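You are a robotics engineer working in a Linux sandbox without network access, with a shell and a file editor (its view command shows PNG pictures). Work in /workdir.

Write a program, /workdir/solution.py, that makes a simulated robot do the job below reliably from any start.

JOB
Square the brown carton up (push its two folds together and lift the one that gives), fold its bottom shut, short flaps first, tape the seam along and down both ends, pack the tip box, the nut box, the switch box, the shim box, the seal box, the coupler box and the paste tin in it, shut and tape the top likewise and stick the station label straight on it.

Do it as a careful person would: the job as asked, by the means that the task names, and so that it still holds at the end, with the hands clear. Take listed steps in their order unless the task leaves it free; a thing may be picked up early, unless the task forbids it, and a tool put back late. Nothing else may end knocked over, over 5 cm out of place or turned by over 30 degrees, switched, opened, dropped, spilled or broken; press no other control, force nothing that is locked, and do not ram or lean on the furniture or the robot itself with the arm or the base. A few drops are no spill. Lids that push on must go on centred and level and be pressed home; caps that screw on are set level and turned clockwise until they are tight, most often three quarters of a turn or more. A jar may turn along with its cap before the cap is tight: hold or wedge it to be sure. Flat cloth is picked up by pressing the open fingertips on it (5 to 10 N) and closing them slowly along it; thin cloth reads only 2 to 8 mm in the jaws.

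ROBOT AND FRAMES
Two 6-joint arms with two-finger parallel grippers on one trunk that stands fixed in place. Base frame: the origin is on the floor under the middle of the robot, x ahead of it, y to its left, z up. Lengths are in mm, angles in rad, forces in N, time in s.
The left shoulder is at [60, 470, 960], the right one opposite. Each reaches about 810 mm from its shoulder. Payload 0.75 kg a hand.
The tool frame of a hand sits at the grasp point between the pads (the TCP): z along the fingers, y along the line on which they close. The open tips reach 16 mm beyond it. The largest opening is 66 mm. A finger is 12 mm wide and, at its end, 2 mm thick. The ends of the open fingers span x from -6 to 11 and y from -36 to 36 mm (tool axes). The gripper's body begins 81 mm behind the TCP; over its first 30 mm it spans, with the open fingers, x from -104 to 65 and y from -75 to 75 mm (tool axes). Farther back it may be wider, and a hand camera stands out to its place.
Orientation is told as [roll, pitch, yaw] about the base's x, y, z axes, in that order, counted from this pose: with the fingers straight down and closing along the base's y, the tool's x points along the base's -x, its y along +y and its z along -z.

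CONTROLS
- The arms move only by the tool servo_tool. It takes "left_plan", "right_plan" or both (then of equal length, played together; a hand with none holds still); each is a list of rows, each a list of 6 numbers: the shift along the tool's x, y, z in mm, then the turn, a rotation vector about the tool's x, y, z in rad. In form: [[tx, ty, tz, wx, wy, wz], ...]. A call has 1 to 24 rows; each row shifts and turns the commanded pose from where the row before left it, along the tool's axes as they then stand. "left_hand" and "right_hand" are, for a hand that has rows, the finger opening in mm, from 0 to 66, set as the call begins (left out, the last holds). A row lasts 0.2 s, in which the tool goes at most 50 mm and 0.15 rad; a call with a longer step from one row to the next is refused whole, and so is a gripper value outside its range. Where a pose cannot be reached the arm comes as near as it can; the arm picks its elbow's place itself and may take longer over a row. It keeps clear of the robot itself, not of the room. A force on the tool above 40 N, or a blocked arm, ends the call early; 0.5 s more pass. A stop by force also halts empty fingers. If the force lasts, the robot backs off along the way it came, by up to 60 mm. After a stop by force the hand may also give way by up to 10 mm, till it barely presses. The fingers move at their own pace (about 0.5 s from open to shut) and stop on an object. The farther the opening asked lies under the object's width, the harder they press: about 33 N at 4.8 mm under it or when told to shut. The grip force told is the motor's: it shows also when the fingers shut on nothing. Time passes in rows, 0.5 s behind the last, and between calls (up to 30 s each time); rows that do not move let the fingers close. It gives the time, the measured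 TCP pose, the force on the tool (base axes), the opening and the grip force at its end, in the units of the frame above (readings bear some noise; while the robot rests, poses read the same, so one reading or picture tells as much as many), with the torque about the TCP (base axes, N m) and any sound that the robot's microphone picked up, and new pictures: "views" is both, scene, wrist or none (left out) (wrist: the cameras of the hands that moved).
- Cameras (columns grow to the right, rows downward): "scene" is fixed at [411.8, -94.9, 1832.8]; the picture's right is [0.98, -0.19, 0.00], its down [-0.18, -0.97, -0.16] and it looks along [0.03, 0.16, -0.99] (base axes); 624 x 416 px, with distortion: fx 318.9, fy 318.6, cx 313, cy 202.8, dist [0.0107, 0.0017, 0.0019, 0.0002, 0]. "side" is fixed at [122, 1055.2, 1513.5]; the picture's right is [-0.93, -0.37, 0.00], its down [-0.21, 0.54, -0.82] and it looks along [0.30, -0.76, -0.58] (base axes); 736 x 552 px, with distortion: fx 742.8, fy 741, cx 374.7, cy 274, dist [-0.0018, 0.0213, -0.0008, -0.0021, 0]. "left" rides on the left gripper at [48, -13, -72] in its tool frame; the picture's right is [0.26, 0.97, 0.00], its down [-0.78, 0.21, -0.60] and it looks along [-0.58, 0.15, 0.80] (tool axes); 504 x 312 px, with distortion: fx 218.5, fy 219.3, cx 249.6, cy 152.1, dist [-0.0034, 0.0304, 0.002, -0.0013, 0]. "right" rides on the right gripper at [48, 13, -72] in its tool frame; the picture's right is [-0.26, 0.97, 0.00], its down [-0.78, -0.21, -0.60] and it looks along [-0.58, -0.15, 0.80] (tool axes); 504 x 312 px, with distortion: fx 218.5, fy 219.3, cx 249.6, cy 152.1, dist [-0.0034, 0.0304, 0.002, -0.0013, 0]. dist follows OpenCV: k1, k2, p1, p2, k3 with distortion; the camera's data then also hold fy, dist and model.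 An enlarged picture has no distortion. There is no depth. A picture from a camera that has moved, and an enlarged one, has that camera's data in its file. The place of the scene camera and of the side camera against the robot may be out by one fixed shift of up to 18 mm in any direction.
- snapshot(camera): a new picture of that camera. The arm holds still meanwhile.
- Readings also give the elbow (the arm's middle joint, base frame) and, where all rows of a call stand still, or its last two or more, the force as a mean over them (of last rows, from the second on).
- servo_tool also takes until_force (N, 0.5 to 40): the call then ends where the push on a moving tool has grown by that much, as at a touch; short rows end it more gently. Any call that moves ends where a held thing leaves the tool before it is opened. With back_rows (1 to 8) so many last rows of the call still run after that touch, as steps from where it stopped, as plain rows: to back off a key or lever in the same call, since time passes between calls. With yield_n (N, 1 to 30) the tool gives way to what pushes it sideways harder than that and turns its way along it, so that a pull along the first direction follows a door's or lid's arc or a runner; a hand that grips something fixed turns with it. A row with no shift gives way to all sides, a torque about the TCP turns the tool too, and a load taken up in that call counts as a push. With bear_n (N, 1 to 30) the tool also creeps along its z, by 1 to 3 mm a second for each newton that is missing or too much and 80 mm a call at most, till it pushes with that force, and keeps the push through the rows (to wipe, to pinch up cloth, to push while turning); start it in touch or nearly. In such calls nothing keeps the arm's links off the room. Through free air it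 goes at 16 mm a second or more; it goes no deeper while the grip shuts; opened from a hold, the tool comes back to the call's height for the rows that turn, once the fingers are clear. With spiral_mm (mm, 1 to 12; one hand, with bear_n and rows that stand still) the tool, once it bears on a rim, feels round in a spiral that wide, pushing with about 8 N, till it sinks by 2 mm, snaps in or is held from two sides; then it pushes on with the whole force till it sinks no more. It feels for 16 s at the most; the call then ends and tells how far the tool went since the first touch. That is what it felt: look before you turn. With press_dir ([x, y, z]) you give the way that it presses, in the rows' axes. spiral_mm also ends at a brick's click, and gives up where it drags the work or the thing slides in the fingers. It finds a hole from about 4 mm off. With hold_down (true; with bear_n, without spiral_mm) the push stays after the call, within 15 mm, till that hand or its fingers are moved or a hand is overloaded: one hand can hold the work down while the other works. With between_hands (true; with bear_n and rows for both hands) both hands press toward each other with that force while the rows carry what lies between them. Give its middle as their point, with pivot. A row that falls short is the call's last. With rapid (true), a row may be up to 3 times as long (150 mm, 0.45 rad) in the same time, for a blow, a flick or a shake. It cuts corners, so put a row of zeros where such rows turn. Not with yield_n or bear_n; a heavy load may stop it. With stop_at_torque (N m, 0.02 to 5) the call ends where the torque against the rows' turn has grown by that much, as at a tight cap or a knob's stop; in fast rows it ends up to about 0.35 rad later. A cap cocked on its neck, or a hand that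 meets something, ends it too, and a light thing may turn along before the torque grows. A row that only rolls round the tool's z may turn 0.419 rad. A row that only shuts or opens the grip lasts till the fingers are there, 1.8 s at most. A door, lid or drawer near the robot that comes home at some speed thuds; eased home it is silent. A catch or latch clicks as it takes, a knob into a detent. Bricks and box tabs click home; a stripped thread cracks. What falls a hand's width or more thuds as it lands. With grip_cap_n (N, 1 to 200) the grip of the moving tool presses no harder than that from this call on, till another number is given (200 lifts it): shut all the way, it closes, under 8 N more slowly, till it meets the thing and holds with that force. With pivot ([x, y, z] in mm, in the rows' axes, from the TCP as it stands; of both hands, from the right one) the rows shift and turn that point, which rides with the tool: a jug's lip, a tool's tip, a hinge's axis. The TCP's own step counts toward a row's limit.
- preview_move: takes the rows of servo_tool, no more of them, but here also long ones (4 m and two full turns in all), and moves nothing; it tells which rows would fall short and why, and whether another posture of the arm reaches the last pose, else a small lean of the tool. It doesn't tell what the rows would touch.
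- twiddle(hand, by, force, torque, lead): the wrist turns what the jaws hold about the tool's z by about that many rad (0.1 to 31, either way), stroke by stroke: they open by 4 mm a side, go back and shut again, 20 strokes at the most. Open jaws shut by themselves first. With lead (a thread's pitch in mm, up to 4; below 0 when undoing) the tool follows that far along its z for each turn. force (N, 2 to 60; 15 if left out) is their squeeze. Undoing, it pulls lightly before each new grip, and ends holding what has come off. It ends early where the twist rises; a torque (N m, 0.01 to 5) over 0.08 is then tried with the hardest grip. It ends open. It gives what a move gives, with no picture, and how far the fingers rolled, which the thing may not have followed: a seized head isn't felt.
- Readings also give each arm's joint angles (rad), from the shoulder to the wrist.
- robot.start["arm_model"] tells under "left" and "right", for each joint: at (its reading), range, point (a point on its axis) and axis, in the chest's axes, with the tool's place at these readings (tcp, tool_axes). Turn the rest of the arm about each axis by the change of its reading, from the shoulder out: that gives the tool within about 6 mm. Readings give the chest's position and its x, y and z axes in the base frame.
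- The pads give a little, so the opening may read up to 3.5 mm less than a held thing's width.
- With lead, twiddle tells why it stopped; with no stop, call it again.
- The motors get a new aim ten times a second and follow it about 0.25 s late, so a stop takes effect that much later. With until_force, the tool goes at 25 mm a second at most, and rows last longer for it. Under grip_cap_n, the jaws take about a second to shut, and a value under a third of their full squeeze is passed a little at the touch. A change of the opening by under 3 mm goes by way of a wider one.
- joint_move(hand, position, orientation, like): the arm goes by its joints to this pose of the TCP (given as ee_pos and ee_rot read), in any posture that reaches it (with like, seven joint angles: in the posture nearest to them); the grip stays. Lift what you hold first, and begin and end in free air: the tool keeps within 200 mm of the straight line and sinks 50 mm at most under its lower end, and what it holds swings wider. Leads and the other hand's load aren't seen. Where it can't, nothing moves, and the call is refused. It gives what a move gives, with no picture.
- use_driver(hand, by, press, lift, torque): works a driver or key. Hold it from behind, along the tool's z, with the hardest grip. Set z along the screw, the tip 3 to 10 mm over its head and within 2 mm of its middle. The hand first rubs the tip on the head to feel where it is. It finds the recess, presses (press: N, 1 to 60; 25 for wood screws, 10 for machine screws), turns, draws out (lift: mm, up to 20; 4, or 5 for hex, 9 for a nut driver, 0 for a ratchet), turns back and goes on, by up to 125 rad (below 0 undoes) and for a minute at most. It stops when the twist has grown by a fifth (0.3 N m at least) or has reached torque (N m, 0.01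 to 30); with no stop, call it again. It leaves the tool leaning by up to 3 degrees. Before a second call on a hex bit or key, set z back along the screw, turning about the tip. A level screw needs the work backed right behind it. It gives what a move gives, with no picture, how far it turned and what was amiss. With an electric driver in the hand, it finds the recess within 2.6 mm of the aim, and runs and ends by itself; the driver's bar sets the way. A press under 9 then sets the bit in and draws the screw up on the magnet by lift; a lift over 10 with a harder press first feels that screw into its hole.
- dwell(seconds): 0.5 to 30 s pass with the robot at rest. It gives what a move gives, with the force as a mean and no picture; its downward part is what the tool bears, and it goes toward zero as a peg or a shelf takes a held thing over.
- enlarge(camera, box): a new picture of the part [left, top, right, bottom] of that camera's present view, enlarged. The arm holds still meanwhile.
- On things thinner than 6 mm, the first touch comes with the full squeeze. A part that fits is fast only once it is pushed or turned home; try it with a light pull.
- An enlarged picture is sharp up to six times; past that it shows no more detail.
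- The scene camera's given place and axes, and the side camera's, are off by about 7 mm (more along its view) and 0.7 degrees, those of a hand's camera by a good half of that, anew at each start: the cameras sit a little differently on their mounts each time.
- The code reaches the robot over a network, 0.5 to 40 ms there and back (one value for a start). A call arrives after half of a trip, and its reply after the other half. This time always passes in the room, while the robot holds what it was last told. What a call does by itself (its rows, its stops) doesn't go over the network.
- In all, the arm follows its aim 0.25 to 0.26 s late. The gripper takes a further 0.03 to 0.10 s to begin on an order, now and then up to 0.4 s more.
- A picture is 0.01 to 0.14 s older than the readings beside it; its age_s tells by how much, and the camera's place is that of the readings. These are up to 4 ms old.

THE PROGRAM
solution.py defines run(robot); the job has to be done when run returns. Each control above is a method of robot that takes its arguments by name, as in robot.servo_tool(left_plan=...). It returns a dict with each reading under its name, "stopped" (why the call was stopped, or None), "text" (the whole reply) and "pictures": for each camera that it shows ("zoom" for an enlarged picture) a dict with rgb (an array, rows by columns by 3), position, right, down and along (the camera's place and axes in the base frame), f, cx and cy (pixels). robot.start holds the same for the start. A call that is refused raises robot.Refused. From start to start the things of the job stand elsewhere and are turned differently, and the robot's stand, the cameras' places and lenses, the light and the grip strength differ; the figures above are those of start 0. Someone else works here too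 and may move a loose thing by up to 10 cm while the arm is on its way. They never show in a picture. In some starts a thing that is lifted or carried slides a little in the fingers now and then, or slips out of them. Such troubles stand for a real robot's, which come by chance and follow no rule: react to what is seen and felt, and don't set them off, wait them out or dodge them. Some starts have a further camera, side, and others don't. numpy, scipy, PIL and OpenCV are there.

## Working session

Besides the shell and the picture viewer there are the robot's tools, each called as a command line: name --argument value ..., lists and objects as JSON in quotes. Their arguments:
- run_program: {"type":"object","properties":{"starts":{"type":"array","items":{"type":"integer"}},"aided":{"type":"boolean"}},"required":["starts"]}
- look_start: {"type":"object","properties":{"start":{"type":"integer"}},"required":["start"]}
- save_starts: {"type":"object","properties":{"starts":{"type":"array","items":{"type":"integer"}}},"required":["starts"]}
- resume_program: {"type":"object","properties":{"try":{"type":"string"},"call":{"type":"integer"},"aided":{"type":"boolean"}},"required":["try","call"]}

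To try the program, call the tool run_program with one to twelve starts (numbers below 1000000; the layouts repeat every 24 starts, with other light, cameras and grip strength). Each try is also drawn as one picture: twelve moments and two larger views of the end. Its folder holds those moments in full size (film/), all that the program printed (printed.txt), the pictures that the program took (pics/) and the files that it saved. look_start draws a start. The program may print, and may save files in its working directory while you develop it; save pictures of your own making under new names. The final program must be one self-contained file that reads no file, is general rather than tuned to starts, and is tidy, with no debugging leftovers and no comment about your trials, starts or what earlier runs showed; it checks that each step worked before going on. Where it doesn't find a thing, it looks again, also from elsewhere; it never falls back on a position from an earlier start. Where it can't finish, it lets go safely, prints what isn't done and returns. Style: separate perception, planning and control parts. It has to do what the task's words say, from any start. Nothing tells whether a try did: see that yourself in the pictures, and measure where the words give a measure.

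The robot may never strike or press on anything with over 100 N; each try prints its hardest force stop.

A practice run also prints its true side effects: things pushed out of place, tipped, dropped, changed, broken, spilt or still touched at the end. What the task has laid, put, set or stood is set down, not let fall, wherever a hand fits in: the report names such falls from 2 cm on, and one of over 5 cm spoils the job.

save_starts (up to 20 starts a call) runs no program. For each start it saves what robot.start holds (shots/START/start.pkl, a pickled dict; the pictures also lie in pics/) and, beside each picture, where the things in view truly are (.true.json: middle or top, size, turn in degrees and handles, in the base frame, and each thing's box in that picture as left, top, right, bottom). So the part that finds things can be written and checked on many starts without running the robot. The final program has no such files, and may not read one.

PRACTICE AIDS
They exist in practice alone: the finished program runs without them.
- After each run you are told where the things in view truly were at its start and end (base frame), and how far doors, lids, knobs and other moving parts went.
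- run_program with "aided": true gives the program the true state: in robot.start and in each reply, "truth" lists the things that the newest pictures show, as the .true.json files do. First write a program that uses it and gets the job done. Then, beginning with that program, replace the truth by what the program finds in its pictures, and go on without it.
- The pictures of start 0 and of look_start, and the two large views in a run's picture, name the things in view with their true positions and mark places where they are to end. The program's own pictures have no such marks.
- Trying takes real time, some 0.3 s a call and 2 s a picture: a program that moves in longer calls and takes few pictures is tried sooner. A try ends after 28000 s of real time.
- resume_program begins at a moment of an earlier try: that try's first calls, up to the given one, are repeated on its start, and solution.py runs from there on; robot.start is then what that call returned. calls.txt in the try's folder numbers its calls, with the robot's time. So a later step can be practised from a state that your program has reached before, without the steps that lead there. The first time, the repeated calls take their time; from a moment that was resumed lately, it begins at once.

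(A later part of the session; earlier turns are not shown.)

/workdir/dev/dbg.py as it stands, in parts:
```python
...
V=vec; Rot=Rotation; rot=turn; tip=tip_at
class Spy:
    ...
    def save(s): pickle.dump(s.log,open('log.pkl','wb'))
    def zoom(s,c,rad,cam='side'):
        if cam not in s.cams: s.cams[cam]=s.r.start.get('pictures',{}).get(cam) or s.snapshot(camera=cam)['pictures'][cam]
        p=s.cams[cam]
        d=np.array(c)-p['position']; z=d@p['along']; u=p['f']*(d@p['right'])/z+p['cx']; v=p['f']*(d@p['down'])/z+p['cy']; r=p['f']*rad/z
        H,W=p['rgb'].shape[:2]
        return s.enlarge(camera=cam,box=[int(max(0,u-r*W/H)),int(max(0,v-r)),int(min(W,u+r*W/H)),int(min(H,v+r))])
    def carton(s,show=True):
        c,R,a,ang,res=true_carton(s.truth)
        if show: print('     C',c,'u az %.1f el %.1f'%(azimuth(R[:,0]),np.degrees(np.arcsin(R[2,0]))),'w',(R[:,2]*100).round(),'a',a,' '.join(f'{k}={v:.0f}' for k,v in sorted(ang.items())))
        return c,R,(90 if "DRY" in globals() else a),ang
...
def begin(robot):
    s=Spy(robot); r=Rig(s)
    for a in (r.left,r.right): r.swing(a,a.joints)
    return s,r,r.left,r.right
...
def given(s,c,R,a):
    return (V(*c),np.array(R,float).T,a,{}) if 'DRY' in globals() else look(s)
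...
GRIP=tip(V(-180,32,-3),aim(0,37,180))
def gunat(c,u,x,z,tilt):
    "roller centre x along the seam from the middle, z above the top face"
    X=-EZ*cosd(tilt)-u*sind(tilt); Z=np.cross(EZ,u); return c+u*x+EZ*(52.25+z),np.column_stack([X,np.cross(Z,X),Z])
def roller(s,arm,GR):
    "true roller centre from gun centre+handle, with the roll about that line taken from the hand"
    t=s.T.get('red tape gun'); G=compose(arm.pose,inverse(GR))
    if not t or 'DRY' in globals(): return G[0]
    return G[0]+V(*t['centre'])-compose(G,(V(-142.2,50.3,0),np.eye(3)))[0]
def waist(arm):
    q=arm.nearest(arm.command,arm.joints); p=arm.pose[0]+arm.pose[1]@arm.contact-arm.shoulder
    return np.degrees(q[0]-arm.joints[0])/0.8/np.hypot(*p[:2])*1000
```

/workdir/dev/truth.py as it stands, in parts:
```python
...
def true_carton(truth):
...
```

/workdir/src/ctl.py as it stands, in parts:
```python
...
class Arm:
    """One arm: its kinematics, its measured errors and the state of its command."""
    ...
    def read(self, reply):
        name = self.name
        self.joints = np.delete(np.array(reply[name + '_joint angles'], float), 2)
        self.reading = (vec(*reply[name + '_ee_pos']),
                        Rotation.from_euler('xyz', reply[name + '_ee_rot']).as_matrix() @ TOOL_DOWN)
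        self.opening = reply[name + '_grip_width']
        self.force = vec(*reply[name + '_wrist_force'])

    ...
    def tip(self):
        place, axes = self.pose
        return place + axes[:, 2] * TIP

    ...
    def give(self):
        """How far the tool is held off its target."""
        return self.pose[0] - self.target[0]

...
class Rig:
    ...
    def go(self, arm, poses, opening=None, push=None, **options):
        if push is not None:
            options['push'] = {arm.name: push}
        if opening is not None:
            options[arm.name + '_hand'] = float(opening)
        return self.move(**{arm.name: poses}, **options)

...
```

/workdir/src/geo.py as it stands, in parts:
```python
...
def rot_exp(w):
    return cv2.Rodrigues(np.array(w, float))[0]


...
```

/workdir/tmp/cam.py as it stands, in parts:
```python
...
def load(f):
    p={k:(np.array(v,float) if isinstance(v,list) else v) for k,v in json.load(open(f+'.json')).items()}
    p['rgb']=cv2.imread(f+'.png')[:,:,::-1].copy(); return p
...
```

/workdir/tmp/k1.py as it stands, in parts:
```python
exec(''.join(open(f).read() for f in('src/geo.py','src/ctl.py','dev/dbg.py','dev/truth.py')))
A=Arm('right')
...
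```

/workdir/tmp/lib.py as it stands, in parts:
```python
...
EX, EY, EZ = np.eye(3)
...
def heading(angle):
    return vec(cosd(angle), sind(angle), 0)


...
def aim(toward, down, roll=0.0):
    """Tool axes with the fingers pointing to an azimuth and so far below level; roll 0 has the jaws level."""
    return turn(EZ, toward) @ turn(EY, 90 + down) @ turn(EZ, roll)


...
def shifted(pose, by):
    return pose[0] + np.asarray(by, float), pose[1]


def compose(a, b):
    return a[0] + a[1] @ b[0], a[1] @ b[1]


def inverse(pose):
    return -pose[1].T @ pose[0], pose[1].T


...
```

View /workdir/tmp/a.png

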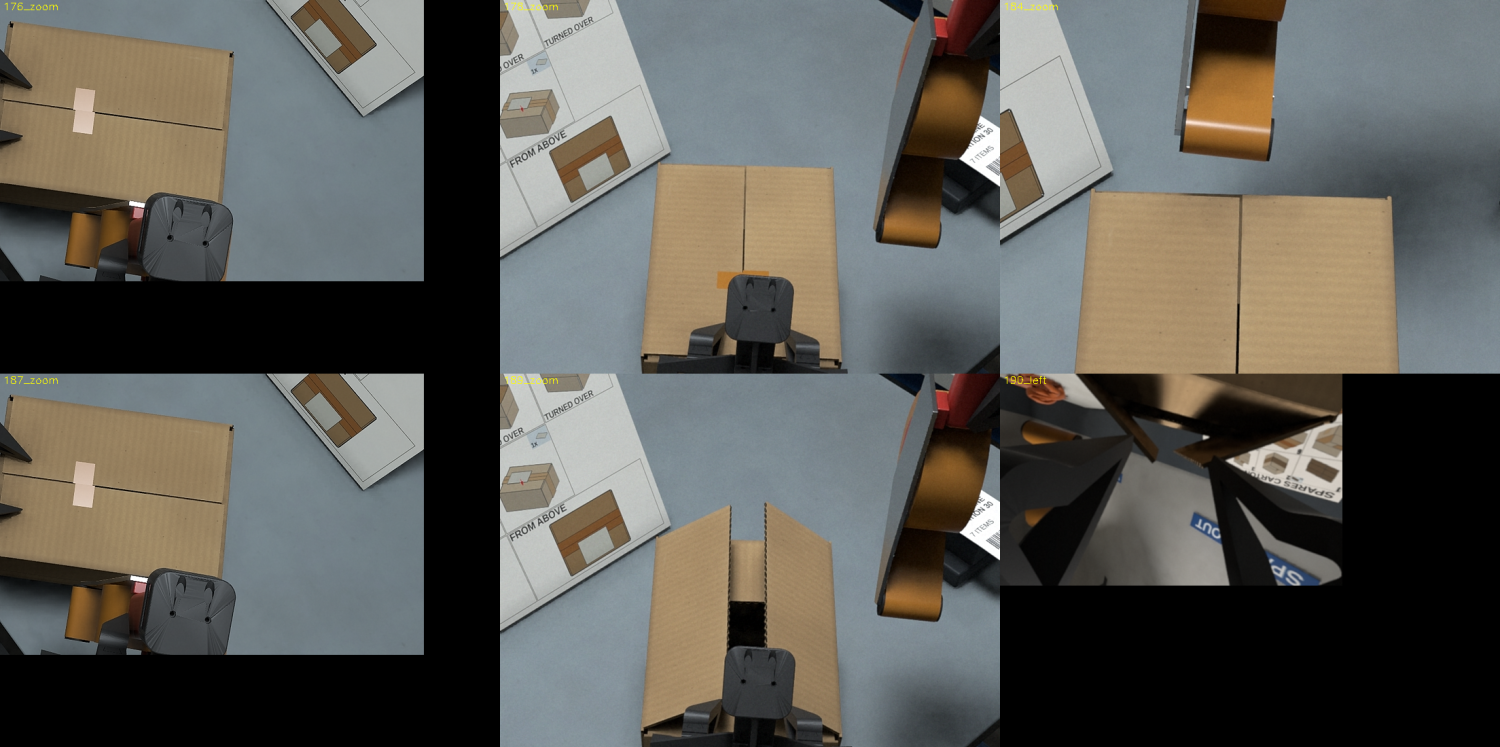

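```bash
cd /workdir && python3 - <<'E'
import cv2,numpy as np
ims=[cv2.imread(f'runs/039_start13/pics/{n}_zoom.png') for n in (164,167)]
print(ims[0].shape)
o=[cv2.resize((255*(i[150:552,200:520]/255.)**0.6).astype('uint8'),None,fx=2,fy=2,interpolation=cv2.INTER_CUBIC) for i in ims]
cv2.imwrite('tmp/a.png',np.hstack(o))
E
```

```text
(550, 736, 3)
```

View /workdir/tmp/a.png

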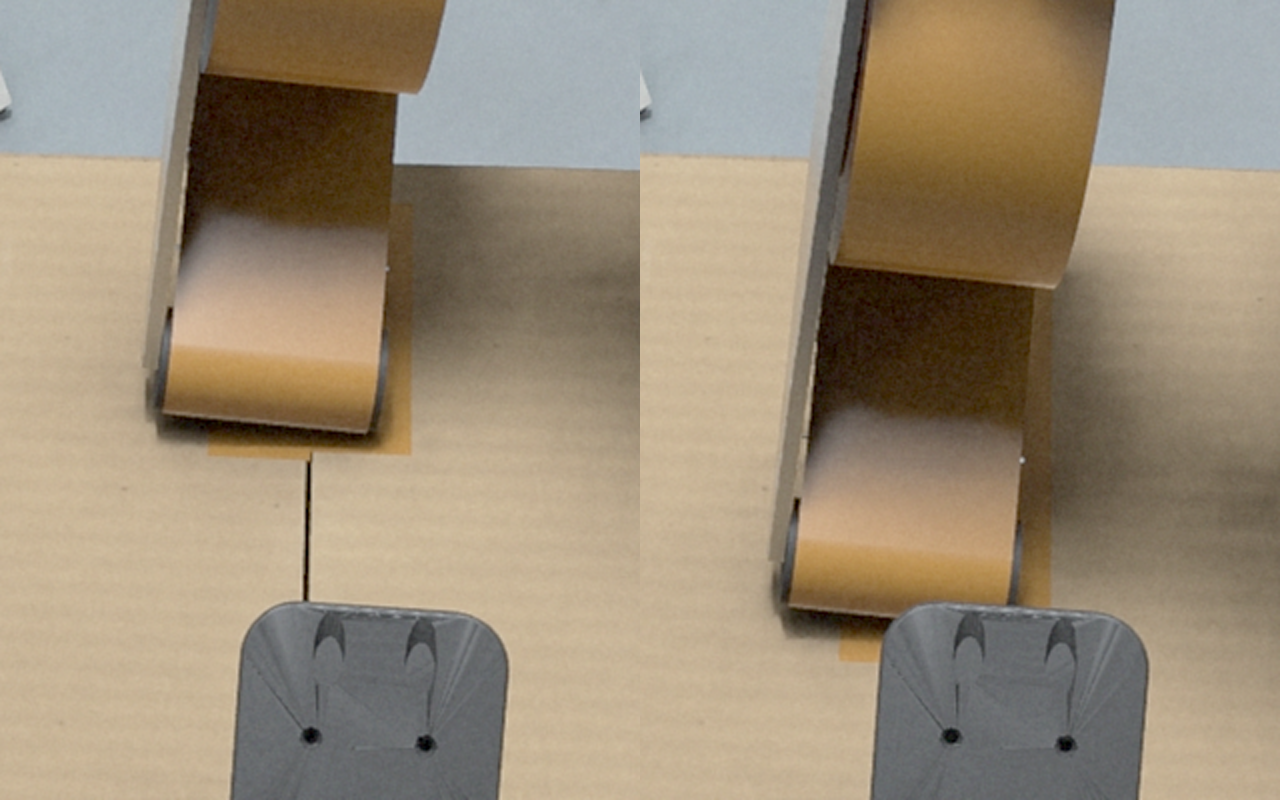

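```bash
cd /workdir && cat > dev/e26.py <<'E'
def run(robot):
    s,r,L,Rr=begin(robot); g=lambda: given(s,(401,-42,876),[heading(135),heading(45),-EZ],90)
    Rr.load=0.5; c,R,a,_=g(); u=R[:,0]; v=np.cross(EZ,u); c=c+v*6
    r.go(L,shifted(L.target,-EZ*4),push=-EZ*18)
    GR=tip(V(-178,32,-3),aim(0,41,180)); Rr.contact=inverse(GR)[0]
    P=lambda x,z,t=0: compose(gunat(c,u,x,z,t),GR)
    def rep():
        k,K,_,ang=s.carton(False); p=(roller(s,Rr,GR)-k)@K*V(1,1,-1)-V(0,0,52.25)
        print(s.n,'roller',p,'carton',k,'give',Rr.give@R,'Fw %.1f'%waist(Rr),Rr.force,ang.get('fb'))
    r.go(Rr,P(-160,-50,-15))
    r.go(Rr,P(-138,-50,-15),speed=30,push=u*4.5); rep()
    r.go(Rr,P(-138,-50,-15),speed=30,push=u*7); rep()
    r.go(Rr,P(-138,-30,-15),speed=40); rep()
    r.go(Rr,P(-138,-5,-15),speed=40); rep()
    r.go(Rr,P(-130,16,-15),speed=40,push=u*1); rep()
    r.go(Rr,P(-112,13,-10),speed=40,push=-EZ*4); rep()
    r.go(Rr,P(-60,12),speed=40); rep()
    r.go(Rr,P(20,12),speed=60); rep(); s.zoom([450,-90,950],150)
    r.go(Rr,P(20,30),push=0*EZ); rep(); s.zoom([450,-90,950],150)
    r.go(Rr,P(20,50)); rep()
    r.go(Rr,shifted(P(20,60),v*40)); rep(); s.zoom([450,-90,950],150)
    r.go(Rr,shifted(P(20,60),v*80)); rep()
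    r.go(Rr,shifted(P(20,60),v*150)); rep(); s.zoom([470,-110,930],150,'scene')
    r.go(L,[L.target,shifted(L.target,EZ*40+u*30)],push=0*EZ); rep(); s.zoom([450,-90,950],150)
    s.save()
E
./mx e26.py; ./dry runs/037_start13
```

```text
dry ok, t=30
```

resume_program --try "runs/037_start13" --call 112 --aided true

```text
start 13: the program ran to its end; ended at 207 s after 26 calls; force stops 0; side effects: spares back bottom is still touched; spares gun is still touched; picture: runs/041_start13/film.png
truly, at the start (base frame, mm): brown carton middle [413.0, 105.0, 742.0], turned -90.0 degrees; tip box middle [298.0, 305.0, 756.0], turned -87.0 degrees; brown carton inside top [368.0, 105.0, 828.0], turned -90.0 degrees; nut box middle [298.0, 410.0, 758.0], turned -94.0 degrees; switch box middle [378.0, 305.0, 754.0], turned -92.0 degrees; shim box middle [378.0, 410.0, 751.0], turned -85.0 degrees; seal box middle [458.0, 305.0, 755.0], turned -88.0 degrees; coupler box middle [458.0, 410.0, 755.0], turned -93.0 degrees; paste tin middle [538.0, 330.0, 757.0], turned -90.0 degrees; station label middle [403.0, -445.0, 815.0], turned -90.0 degrees; brown carton back bottom flap middle [319.0, -65.0, 752.0], turned to 0.0 degrees (shut 90.0, open 0.0); brown carton front bottom flap middle [319.0, 105.0, 742.0], turned to 0.0 degrees (shut 90.0, open 0.0); brown carton left bottom flap middle [323.0, 140.0, 749.0], turned to 0.0 degrees (shut 90.0, open 0.0); brown carton back wall middle [413.0, -65.0, 752.0], turned to 178.0 degrees (shut 90.0, open 0.0); brown carton left wall middle [413.0, 140.0, 749.0], turned to 2.0 degrees (shut 90.0, open 0.0); brown carton back top flap middle [507.0, -65.0, 752.0], turned to 0.0 degrees (shut 90.0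, open 0.0)
truly, at the end (base frame, mm): brown carton middle [338.0, -101.0, 876.0], turned -45.0 degrees; tip box middle [298.0, 305.0, 756.0], turned -87.0 degrees; brown carton inside top [399.0, -40.0, 921.0], turned -45.0 degrees; nut box middle [298.0, 410.0, 758.0], turned -94.0 degrees; switch box middle [378.0, 305.0, 754.0], turned -92.0 degrees; shim box middle [378.0, 410.0, 751.0], turned -85.0 degrees; seal box middle [458.0, 305.0, 755.0], turned -88.0 degrees; coupler box middle [458.0, 410.0, 755.0], turned -93.0 degrees; paste tin middle [538.0, 330.0, 757.0], turned -90.0 degrees; station label middle [403.0, -445.0, 815.0], turned -90.0 degrees; red tape gun middle [321.0, -173.0, 1135.0], turned 47.0 degrees; brown carton left bottom flap middle [343.0, 16.0, 925.0], turned to 88.1 degrees (shut 90.0, open 0.0); brown carton left wall middle [313.0, 47.0, 876.0], turned to 90.2 degrees (shut 90.0, open 0.0); brown carton front bottom flap middle [362.0, -77.0, 953.0], turned to 53.4 degrees (shut 90.0, open 0.0); brown carton back bottom flap middle [434.0, -4.0, 949.0], turned to 59.4 degrees (shut 90.0, open 0.0); brown carton back wall middle [460.0, 22.0, 876.0], turned to 89.8 degrees (shut 90.0, open 0.0)
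truly, parts that move: brown carton back bottom flap turns from 90 (shut) to 0 (open) degrees: 0 at the start, 0 to 90.3 on the way, 59.4 at the end; brown carton front bottom flap turns from 90 (shut) to 0 (open) degrees: 0 at the start, 0 to 90.3 on the way, 53.4 at the end; brown carton left bottom flap turns from 90 (shut) to 0 (open) degrees: 0 at the start, 0 to 90 on the way, 88.1 at the end; brown carton back wall turns from 90 (shut) to 0 (open) degrees: 178 at the start, 89.2 to 178 on the way, 89.8 at the end; brown carton left wall turns from 90 (shut) to 0 (open) degrees: 2 at the start, 2 to 90.8 on the way, 90.2 at the end; brown carton back top flap turns from 90 (shut) to 0 (open) degrees: 0 at the start, 0 to 0 on the way, 0 at the end
     C [401.2 -42.1 876.2] u az 135.6 el -0.1 w [   0.   -0. -100.] a 90.8 bb=90 fb=88 lb=90
6 roller [-139.     0.3  -45.8] carton [401.3 -42.1 876.3] give [3.5 1.9 1.4] Fw 3.5 [12.7  0.6 -4.6] 90.3
7 roller [-137.8   -0.2  -46. ] carton [401.3 -42.1 876.3] give [4.2 1.6 1.5] Fw 5.3 [13.8  1.5 -4. ] 90.3
8 roller [-136.5   -0.6  -27.4] carton [400.2 -41.2 877.4] give [6.7 2.4 1. ] Fw 4.9 [ 5.9 -2.1 -9.9] 90.3
9 roller [-136.    -0.6   -3.1] carton [399.9 -40.8 878.4] give [ 9.4  2.4 -0.3] Fw 4.4 [-5.6 -6.1 -8.1] 90.3
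10 roller [-124.4    1.    26. ] carton [401.3 -42.1 876.3] give [ 6.3  1.5 -3.3] Fw -0.1 [ 1.9  0.4 -8.2] 90.3
11 roller [-113.5   -3.3   12.1] carton [401.2 -42.1 876.3] give [-1.2  0.8  7.8] Fw 0.4 [13.9  6.1  0.3] 90.3
12 roller [-60.9  -2.8  11.3] carton [401.3 -42.1 876.3] give [1.  1.3 6.1] Fw -0.2 [10.7  8.6  0.6] 90.3
13 roller [16.7 -1.  14.3] carton [401.3 -42.1 876.3] give [0.  1.6 3.5] Fw 0.4 [-6.  -9.1 -9.6] 90.3
16 roller [20.3 -0.6 35.7] carton [401.2 -42.1 876.3] give [3.1 1.9 0.5] Fw -0.2 [ -7.3  -7.9 -10.2] 90.3
18 roller [19.6  0.2 55.7] carton [401.2 -42.1 876.3] give [2.5 2.7 0.6] Fw 0.1 [ -7.3  -8.  -11.4] 90.3
19 roller [ 16.2 -41.4  64.5] carton [401.2 -42.1 876.3] give [-0.7  0.8  1.1] Fw 0.8 [7.4 9.6 3.2] 90.3
21 roller [ 18.1 -80.7  65.6] carton [401.2 -42.1 876.3] give [1.1 1.3 0.7] Fw 0.2 [7.  7.9 1.5] 90.3
22 roller [  16.4 -149.6   64.4] carton [401.2 -42.1 876.3] give [-0.1  2.2  1.4] Fw 0.9 [5.4 7.1 1. ] 90.3
25 roller [  11.2 -150.4   64.4] carton [399.  -39.5 876.3] give [0.6 1.9 2.2] Fw 0.6 [4.4 6.1 0.3] 53.4
```

```bash
cd /workdir && ./sh '*[mt]' 3 7
```

```text
00:10
runs/041_start13
```

View /workdir/tmp/a.png

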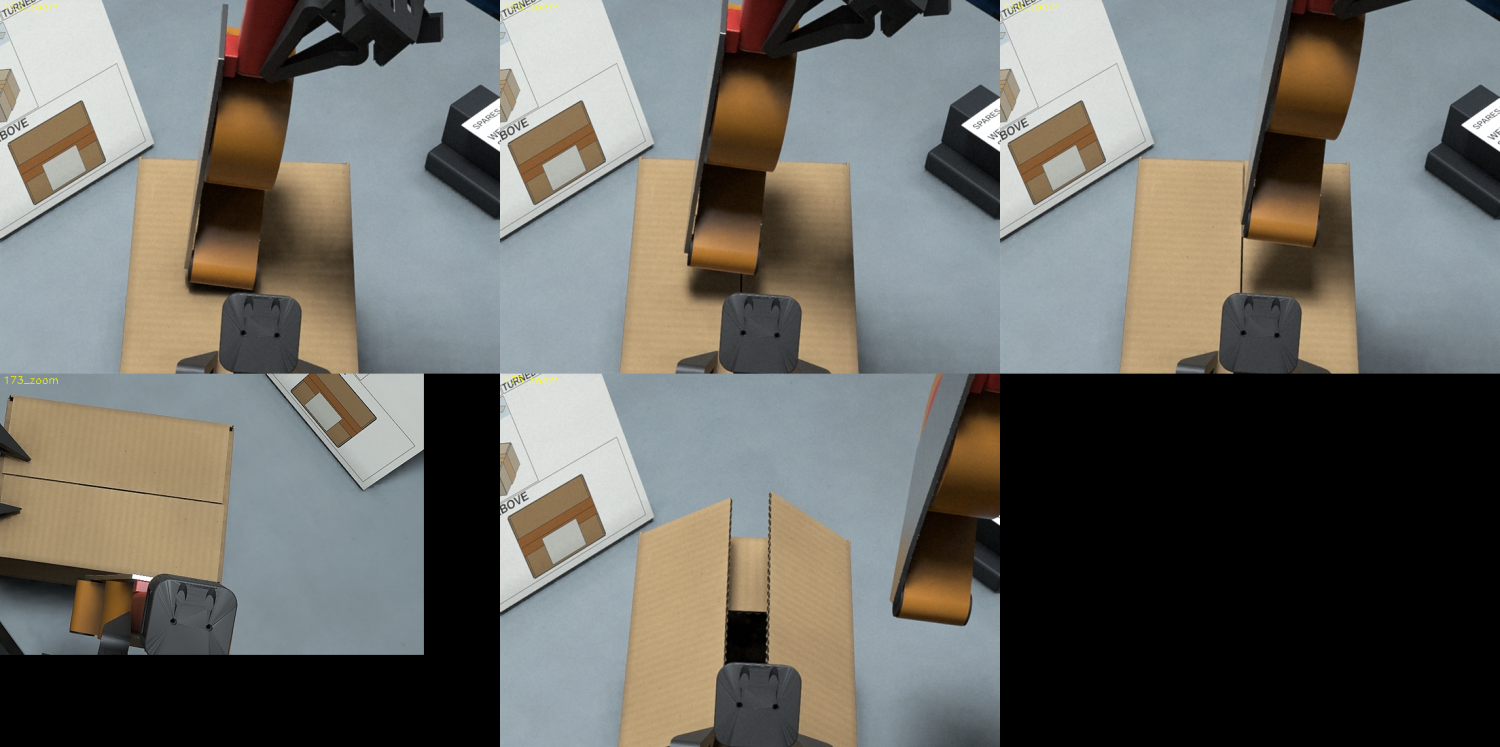

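```bash
cd /workdir && python3 - <<'E'
s=open('dev/dbg.py').read()
i=s.index('def roller'); j=s.index('def waist')
s=s[:i]+'''def true_gun(t,hand):
    "true gun pose from its truth entry and the hand's pose"
    G=compose(hand,inverse(GRIP))
    if not t or 'DRY' in globals(): return G
    d=V(*t['handles'][0])-V(*t['centre'])
    def f(w):
        R=rot_exp(w)@G[1]
        return [*(R@V(-92.8,-18.3,0)-d)/0.4,(np.degrees(np.arccos(R[2,2]))-t['tilt'])/0.3,R[:,0]@heading(t['yaw']+90)*200,*(R[:,1]-G[1][:,1])*40]
    R=rot_exp(least_squares(f,[.001,0,0]).x)@G[1]
    return V(*t['centre'])-R@V(-142.2,50.3,0),R
def gunrep(G,k,K):
    u=K[:,0]*np.sign(-K[:,0]@G[1][:,1]); B=np.column_stack([u,np.cross(EZ,u),EZ]); p=(G[0]-k)@B-V(0,0,52.25); M=B.T@G[1]
    return 'roller %s tilt %.0f cant %.1f skew %.1f'%(p,np.degrees(np.arctan2(-M[0,0],-M[2,0])),np.degrees(M[2,2]),np.degrees(M[0,2]))
'''+s[j:]
open('dev/dbg.py','w').write(s)
E
cat > lgg <<'E'
#!/usr/bin/env python3
import sys,glob,os
exec(''.join(open(f).read() for f in('src/geo.py','src/ctl.py','dev/dbg.py','dev/truth.py')))
for run in sys.argv[1:]:
  print(run)
  for i,e in list(enumerate(pickle.load(open(run+'/log.pkl','rb')))):
    if 't' not in e: continue
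    k=true_carton(e.get('truth',[])); A=Arm('right'); A.read(e); t=[t for t in e['truth'] if 'gun' in t['name']]
    if not t or not k: continue
    G=true_gun(t[0],A.pose); h=compose(inverse(G),A.pose)
    print(i,gunrep(G,k[0],k[1]),'grip',h[0]+h[1][:,2]*16,'%.1f'%np.degrees(np.arcsin(-h[1][2,2])),e.get('heard'),e['right_wrist_force'][2])
E
chmod +x lgg; ./lgg runs/03[89]_start13 runs/04[01]_start13
```

```text
runs/038_start13
0 roller [-183.2  -13.1  -39.8] tilt -2 cant -3.1 skew 0.5 grip [-172.1   31.6   -1. ] 34.2 None -7.0
1 roller [-184.  -13.  -40.] tilt -2 cant -2.8 skew 1.1 grip [-172.2   31.8   -0.7] 34.4 None -7.0
2 roller [-181.3   -9.9  -48.3] tilt -2 cant -1.9 skew 0.9 grip [-170.1   32.4   -0.7] 33.9 None -1.4
4 roller [-182.8   -6.7  -50.8] tilt -2 cant -1.2 skew 0.2 grip [-170.9   31.7   -0.8] 34.5 None -2.0
5 roller [-142.   -12.6  -48.1] tilt -1 cant -4.2 skew 0.1 grip [-171.3   31.1   -1. ] 34.5 None -2.0
6 roller [-134.4  -13.3  -51.9] tilt -1 cant -4.0 skew -1.1 grip [-171.7   31.6   -1.3] 34.6 None -4.2
9 roller [-134.4  -19.4   -5.5] tilt -3 cant -4.8 skew -0.4 grip [-170.7   31.    -1.5] 34.3 None -9.9
12 roller [-135.3  -14.5   -1.3] tilt -3 cant -4.0 skew -1.3 grip [-171.    30.4   -1.6] 34.3 None -9.2
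13 roller [-135.9  -10.4   -0.3] tilt -3 cant -3.1 skew -1.0 grip [-172.    30.5   -2.2] 34.9 None -8.7
14 roller [-131.8   -9.2    3.8] tilt -1 cant -3.0 skew 0.4 grip [-172.2   30.9   -1.8] 34.8 None 1.7
16 roller [-129.2   -8.6    5.1] tilt 0 cant -3.1 skew -0.8 grip [-171.8   28.7   -2.1] 34.8 rip 1.2
19 roller [-128.    -9.6    6.1] tilt 6 cant -3.7 skew 1.5 grip [-173.3   28.9   -2.4] 34.7 None -2.3
runs/039_start13
0 roller [-181.1  -13.6  -46.3] tilt -3 cant -2.8 skew 1.0 grip [-179.    31.7   -0.3] 34.4 None -6.9
1 roller [-181.1  -13.6  -46.2] tilt -3 cant -2.8 skew 1.0 grip [-179.    31.7   -0.3] 34.4 None -6.9
2 roller [-180.1   -7.8  -55.9] tilt -3 cant -1.3 skew 0.4 grip [-179.2   32.2   -0.8] 34.8 None -1.5
4 roller [-180.    -7.3  -57. ] tilt -3 cant -1.2 skew 0.1 grip [-178.    32.    -0.3] 34.5 None -2.6
5 roller [-139.6   -8.   -55.2] tilt -2 cant -3.8 skew 1.7 grip [-179.3   31.5   -0.5] 34.8 None -2.0
6 roller [-135.8   -8.4  -56.8] tilt -1 cant -4.0 skew -0.9 grip [-178.7   31.5   -0.5] 34.9 None -2.4
7 roller [-134.9   -9.5   -7. ] tilt -1 cant -4.0 skew -1.1 grip [-177.9   31.    -1.2] 34.8 None -10.1
8 roller [-128.4  -14.8   25.2] tilt -2 cant -4.7 skew 1.3 grip [-178.5   31.    -0.8] 34.8 None -11.3
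11 roller [-89.5 -10.3  16.7] tilt -2 cant -4.1 skew -0.9 grip [-179.7   29.3   -1.2] 34.8 None 1.4
13 roller [-86.6 -12.6  13.2] tilt -3 cant -4.9 skew 0.3 grip [-178.7   30.4   -1. ] 34.8 rip 4.0
14 roller [-62.2 -12.5  13.1] tilt -3 cant -4.9 skew 0.5 grip [-178.9   30.7   -0.8] 34.7 rip 5.7
15 roller [-34.5 -11.   12.9] tilt -2 cant -5.1 skew -0.2 grip [-179.3   30.1   -1.4] 34.7 rip 4.9
17 roller [ -5.7 -10.8  12.8] tilt -2 cant -5.1 skew -0.2 grip [-178.4   29.1   -1.3] 34.9 rip 4.8
18 roller [ 24.8 -11.9  12.8] tilt -2 cant -5.1 skew -0.1 grip [-179.3   28.1   -1.2] 34.9 rip -1.5
runs/040_start13
0 roller [23.8 -5.4 11.9] tilt -2 cant -4.1 skew -0.7 grip [-171.3   28.3   -2.1] 34.7 None -5.6
1 roller [23.8 -5.4 11.9] tilt -2 cant -4.1 skew -0.7 grip [-171.6   28.2   -2.5] 34.8 None -5.6
2 roller [24.8 -6.3 12.4] tilt -2 cant -4.0 skew 0.5 grip [-170.9   28.3   -2.1] 34.8 rip 5.1
4 roller [25.4 -6.8 12.6] tilt -2 cant -3.8 skew 1.4 grip [-170.8   28.2   -1.7] 34.9 None 5.6
5 roller [20.4 -8.9 42.8] tilt -1 cant -4.1 skew -0.1 grip [-171.7   28.5   -2.5] 35.1 None -10.8
6 roller [ 20.2 141.   60.6] tilt -1 cant -3.9 skew 0.6 grip [-171.5   27.4   -2. ] 35.0 snap 0.6
11 roller [-158.6  -12.3  -40.1] tilt -22 cant -4.0 skew 3.1 grip [-170.3   32.7   -1.2] 34.4 None -5.8
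12 roller [-135.3   -8.1  -42. ] tilt -21 cant -3.9 skew 2.0 grip [-170.4   33.4   -0.6] 34.6 None -2.3
13 roller [-135.7  -10.6  -11.4] tilt -20 cant -4.9 skew 0.3 grip [-169.    32.8   -0.9] 34.3 None -8.8
14 roller [-122.4  -13.    12.3] tilt -22 cant -4.1 skew 1.7 grip [-169.7   32.8   -1.2] 34.2 None -8.0
15 roller [-129.7  -11.4   33.8] tilt -22 cant -4.1 skew 1.6 grip [-170.5   32.6   -0.9] 34.5 None -7.2
17 roller [ 21.2 141.8  60.9] tilt -2 cant -3.8 skew 1.8 grip [-171.9   27.4   -1.9] 35.2 None 0.1
19 roller [ 20.7 143.2  60.8] tilt -1 cant -4.2 skew 0.4 grip [-171.3   27.6   -2.3] 34.7 rip -0.9
runs/041_start13
0 roller [-183.2  -13.1  -39.8] tilt -2 cant -3.1 skew 0.5 grip [-172.1   31.6   -1. ] 34.2 None -7.0
1 roller [-184.  -13.  -40.] tilt -2 cant -2.8 skew 1.1 grip [-172.2   31.8   -0.7] 34.4 None -7.0
2 roller [-181.3   -9.9  -48.3] tilt -2 cant -1.9 skew 0.9 grip [-170.1   32.4   -0.7] 33.9 None -1.4
4 roller [-182.8   -6.7  -50.8] tilt -2 cant -1.2 skew 0.2 grip [-170.9   31.7   -0.8] 34.5 None -1.1
5 roller [-156.3  -15.2  -42.8] tilt -17 cant -5.9 skew 2.6 grip [-169.7   33.9    0.2] 34.0 None -1.8
6 roller [-135.7  -16.8  -42.5] tilt -16 cant -6.9 skew 0.1 grip [-170.3   31.9   -1. ] 34.1 None -4.6
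7 roller [-134.4  -17.4  -42.4] tilt -15 cant -6.5 skew 1.2 grip [-170.5   32.6   -0.3] 34.2 None -4.0
8 roller [-134.2  -16.5  -23.4] tilt -16 cant -6.7 skew 0.0 grip [-170.1   33.2   -1.4] 34.2 None -9.9
9 roller [-134.   -16.6    1.7] tilt -16 cant -6.8 skew -0.0 grip [-170.1   31.8   -1.4] 34.2 None -8.1
10 roller [-122.1  -18.7   29.1] tilt -16 cant -6.4 skew 2.5 grip [-171.1   32.3   -0.8] 34.3 None -8.2
11 roller [-111.7  -14.4   14.3] tilt -11 cant -5.2 skew 2.6 grip [-170.7   32.3   -0.7] 34.3 None 0.3
12 roller [-59.8 -14.3  12.6] tilt -1 cant -5.7 skew 1.9 grip [-172.2   29.5   -1.8] 34.6 None 0.6
13 roller [ 17.7 -14.5  15.5] tilt -1 cant -6.0 skew 0.2 grip [-171.9   28.3   -2. ] 34.8 None -9.6
16 roller [ 21.  -14.5  36.7] tilt -1 cant -6.0 skew 0.2 grip [-171.7   27.8   -2.4] 35.0 None -10.2
18 roller [ 20.1 -15.2  56.6] tilt -1 cant -6.0 skew 0.1 grip [-171.6   27.8   -2.5] 35.0 None -11.4
19 roller [16.9 26.3 65.6] tilt -1 cant -6.0 skew 0.3 grip [-172.2   28.    -2.3] 34.9 None 3.2
21 roller [18.8 66.  66.6] tilt -1 cant -6.0 skew 0.3 grip [-171.6   28.    -2.4] 35.1 None 1.5
22 roller [ 17.3 134.6  65.5] tilt -1 cant -6.0 skew 0.2 grip [-172.    28.    -1.9] 34.9 None 1.0
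25 roller [ 12.3 135.2  65.5] tilt -1 cant -6.0 skew -0.5 grip [-171.1   27.3   -1.6] 34.8 None 0.3
```

```bash
cd /workdir
cat > dev/e26.py <<'E'
def run(robot):
    s,r,L,Rr=begin(robot); g=lambda: given(s,(401,-42,876),[heading(135),heading(45),-EZ],90)
    Rr.load=0.5; c,R,a,_=g(); u=R[:,0]; v=np.cross(EZ,u)
    r.go(L,shifted(L.target,-EZ*4),push=-EZ*20)
    TG=lambda: true_gun(s.T.get('red tape gun'),Rr.pose)
    GR=compose(inverse(TG()),Rr.pose); Rr.contact=inverse(GR)[0]
    P=lambda x,z,t=0: compose(gunat(c,u,x,z,t),GR)
    def rep():
        k,K,_,ang=s.carton(False)
        print(s.n,gunrep(TG(),k,K),'carton',k,'Fw %.1f'%waist(Rr),Rr.force,ang.get('fb'))
    for t in (0,-30,-55):
        r.go(Rr,P(-150,-25,t),push=0*u)
        r.go(Rr,P(-135.5,-25,t),speed=30,push=u*7); rep()
        r.go(Rr,P(-135.5,-15,t),speed=30); rep()
    r.go(Rr,P(-135.5,-55,t),speed=30); rep()
    r.go(Rr,P(-135.5,-3,t),speed=40); rep()
    r.go(Rr,P(-130,16,-40),speed=40,push=u*1); rep()
    r.go(Rr,P(-112,13,-30),speed=40,push=-EZ*4); rep()
    r.go(Rr,P(-110,12,-30),speed=40,push=-EZ*8); rep()
    r.go(Rr,P(-60,12,-15),speed=40); rep()
    r.go(Rr,P(20,12),speed=60); rep()
    r.go(Rr,P(20,30),push=0*EZ); rep(); s.zoom([450,-90,950],150)
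    r.go(Rr,P(20,50)); rep()
    r.go(Rr,shifted(P(20,60),v*40)); rep(); s.zoom([450,-90,950],150)
    r.go(Rr,shifted(P(20,60),v*80)); rep()
    r.go(Rr,shifted(P(20,60),v*150)); rep(); s.zoom([470,-110,930],150,'scene')
    r.go(L,[L.target,shifted(L.target,EZ*40+u*30)],push=0*EZ); rep(); s.zoom([450,-90,950],150)
    s.save()
E
./mx e26.py; ./dry runs/037_start13
```

```text
dry ok, t=44
```

resume_program --try "runs/037_start13" --call 112 --aided true

```text
start 13: the program ran to its end; ended at 222 s after 32 calls; force stops 1, the hardest at 40 N; side effects: spares gun is still touched; picture: runs/042_start13/film.png
truly, at the start (base frame, mm): brown carton middle [413.0, 105.0, 742.0], turned -90.0 degrees; tip box middle [298.0, 305.0, 756.0], turned -87.0 degrees; brown carton inside top [368.0, 105.0, 828.0], turned -90.0 degrees; nut box middle [298.0, 410.0, 758.0], turned -94.0 degrees; switch box middle [378.0, 305.0, 754.0], turned -92.0 degrees; shim box middle [378.0, 410.0, 751.0], turned -85.0 degrees; seal box middle [458.0, 305.0, 755.0], turned -88.0 degrees; coupler box middle [458.0, 410.0, 755.0], turned -93.0 degrees; paste tin middle [538.0, 330.0, 757.0], turned -90.0 degrees; station label middle [403.0, -445.0, 815.0], turned -90.0 degrees; brown carton back bottom flap middle [319.0, -65.0, 752.0], turned to 0.0 degrees (shut 90.0, open 0.0); brown carton front bottom flap middle [319.0, 105.0, 742.0], turned to 0.0 degrees (shut 90.0, open 0.0); brown carton left bottom flap middle [323.0, 140.0, 749.0], turned to 0.0 degrees (shut 90.0, open 0.0); brown carton back wall middle [413.0, -65.0, 752.0], turned to 178.0 degrees (shut 90.0, open 0.0); brown carton left wall middle [413.0, 140.0, 749.0], turned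 to 2.0 degrees (shut 90.0, open 0.0); brown carton back top flap middle [507.0, -65.0, 752.0], turned to 0.0 degrees (shut 90.0, open 0.0)
truly, at the end (base frame, mm): brown carton middle [301.0, -41.0, 876.0], turned -42.0 degrees; tip box middle [298.0, 305.0, 756.0], turned -87.0 degrees; brown carton inside top [359.0, 23.0, 921.0], turned -42.0 degrees; nut box middle [298.0, 410.0, 758.0], turned -94.0 degrees; switch box middle [378.0, 305.0, 754.0], turned -92.0 degrees; shim box middle [378.0, 410.0, 751.0], turned -85.0 degrees; seal box middle [458.0, 305.0, 755.0], turned -88.0 degrees; coupler box middle [458.0, 410.0, 755.0], turned -93.0 degrees; paste tin middle [538.0, 330.0, 757.0], turned -90.0 degrees; station label middle [403.0, -445.0, 815.0], turned -90.0 degrees; red tape gun middle [316.0, -175.0, 1138.0], turned 8.0 degrees; brown carton front bottom flap middle [324.0, -16.0, 954.0], turned to 51.9 degrees (shut 90.0, open 0.0); brown carton left bottom flap middle [302.0, 73.0, 924.0], turned to 88.8 degrees (shut 90.0, open 0.0); brown carton back bottom flap middle [399.0, 58.0, 953.0], turned to 53.3 degrees (shut 90.0, open 0.0); brown carton left wall middle [271.0, 103.0, 876.0], turned to 87.9 degrees (shut 90.0, open 0.0); brown carton right bottom flap middle [421.0, -31.0, 924.0], turned to 88.9 degrees (shut 90.0, open 0.0)
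truly, parts that move: brown carton back bottom flap turns from 90 (shut) to 0 (open) degrees: 0 at the start, 0 to 90.3 on the way, 53.3 at the end; brown carton front bottom flap turns from 90 (shut) to 0 (open) degrees: 0 at the start, 0 to 90.3 on the way, 51.9 at the end; brown carton left bottom flap turns from 90 (shut) to 0 (open) degrees: 0 at the start, 0 to 90 on the way, 88.8 at the end; brown carton back wall turns from 90 (shut) to 0 (open) degrees: 178 at the start, 89.2 to 178 on the way, 89.6 at the end; brown carton left wall turns from 90 (shut) to 0 (open) degrees: 2 at the start, 2 to 90.8 on the way, 87.9 at the end; brown carton back top flap turns from 90 (shut) to 0 (open) degrees: 0 at the start, 0 to 0 on the way, 0 at the end; brown carton right bottom flap turns from 90 (shut) to 0 (open) degrees: 89.6 at the start, 88.9 to 89.6 on the way, 88.9 at the end
b=90 fb=88 lb=90
  !! 6 ['heard: rip']
6 roller [-133.8    1.   -28.3] tilt 2 cant 0.3 skew -1.2 carton [401.2 -42.1 876.3] Fw 5.0 [15.6  5.1  1.1] 90.3
  !! 7 ['heard: rip']
7 roller [-133.    -1.2  -19.4] tilt 2 cant 0.3 skew -1.4 carton [401.1 -42.  876.5] Fw 5.0 [ -7.4 -10.1 -10. ] 90.3
  !! 8 ['heard: rip']
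9 roller [-133.5    1.2  -28.7] tilt -28 cant -0.1 skew -1.6 carton [401.1 -42.  876.5] Fw 5.8 [22.   1.  -0.6] 90.3
10 roller [-134.1    3.2  -23.6] tilt -28 cant -0.0 skew -2.5 carton [400.7 -41.5 877.3] Fw 5.1 [-10.9  -6.8  -9.1] 90.3
  !! 12 ['heard: rip', 'stopped in row 3 (right hand): the force on the tool passed its limit at 40 N (the readings are from after the stop); the commanded pose is now the measured one']
12 roller [-134.7    5.8  -54.9] tilt -54 cant 1.9 skew -1.8 carton [401.3 -42.1 876.2] Fw -0.1 [-15.8  -1.5  -4.9] 88.2
13 roller [-135.5    5.5   -8.9] tilt -54 cant -1.1 skew -2.1 carton [393.3 -30.2 885.8] Fw 1.9 [ 1.7 -0.9 -8.8] 87.1
14 roller [-134.1   12.7  -45.9] tilt -53 cant -1.0 skew -0.7 carton [394.1 -25.5 876.3] Fw 1.9 [ 8.6 -1.6 -1.9] 83.1
15 roller [-128.    11.1   12.2] tilt -52 cant -2.1 skew -1.3 carton [394.3 -25.1 876.3] Fw 0.3 [ 7.4  0.7 -2.4] 82.7
16 roller [-145.    11.3   28.5] tilt -38 cant -1.1 skew 2.7 carton [394.3 -25.1 876.4] Fw 0.5 [22.4  3.6  1.9] 82.3
17 roller [-132.7   14.7   18.7] tilt -28 cant -0.1 skew 2.7 carton [394.3 -25.1 876.4] Fw 0.3 [16.2  4.1 -1. ] 82.0
18 roller [-131.4   13.2   12.4] tilt -28 cant -0.3 skew 2.9 carton [394.3 -25.1 876.3] Fw 0.5 [18.7  4.6  1.4] 81.9
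19 roller [-124.2   22.    10.8] tilt -12 cant -0.0 skew 2.0 carton [377.1  -0.4 876.3] Fw 2.0 [15.4  5.2  1.2] 80.0
20 roller [-122.8   21.3   15.5] tilt 11 cant -0.7 skew 1.9 carton [360.8  21.4 876.2] Fw 5.9 [ -1.3 -13.6  -8.3] 77.9
  !! 21 ['heard: snap']
21 roller [-53.6  16.8  41.5] tilt 1 cant -1.7 skew 2.2 carton [360.4  22.  876.2] Fw -2.1 [ -7.2 -10.1 -12.2] 78.0
24 roller [-55.1  17.6  61.3] tilt 1 cant -1.9 skew 1.6 carton [360.4  22.  876.2] Fw -2.1 [ -7.5 -10.6 -14.1] 78.0
25 roller [-55.2  59.4  68.5] tilt 1 cant -2.0 skew 0.6 carton [360.4  22.  876.2] Fw -2.1 [ 7.5 11.1  4.3] 77.9
27 roller [-53.5  95.9  68.5] tilt 1 cant -2.6 skew 2.4 carton [360.4  22.  876.2] Fw -3.0 [6.5 8.7 2. ] 77.9
28 roller [-50.4 169.6  66.8] tilt 1 cant -1.8 skew 1.3 carton [360.4  22.  876.2] Fw -3.9 [5.7 8.6 0.1] 77.8
31 roller [-50.4 169.6  66.4] tilt 1 cant -1.7 skew 2.3 carton [361.5  21.1 876.3] Fw -3.9 [4.8 5.5 0.2] 51.9
```

```bash
cd /workdir && ./sh '*[mt]' 2 7
```

```text
00:14
runs/042_start13
```

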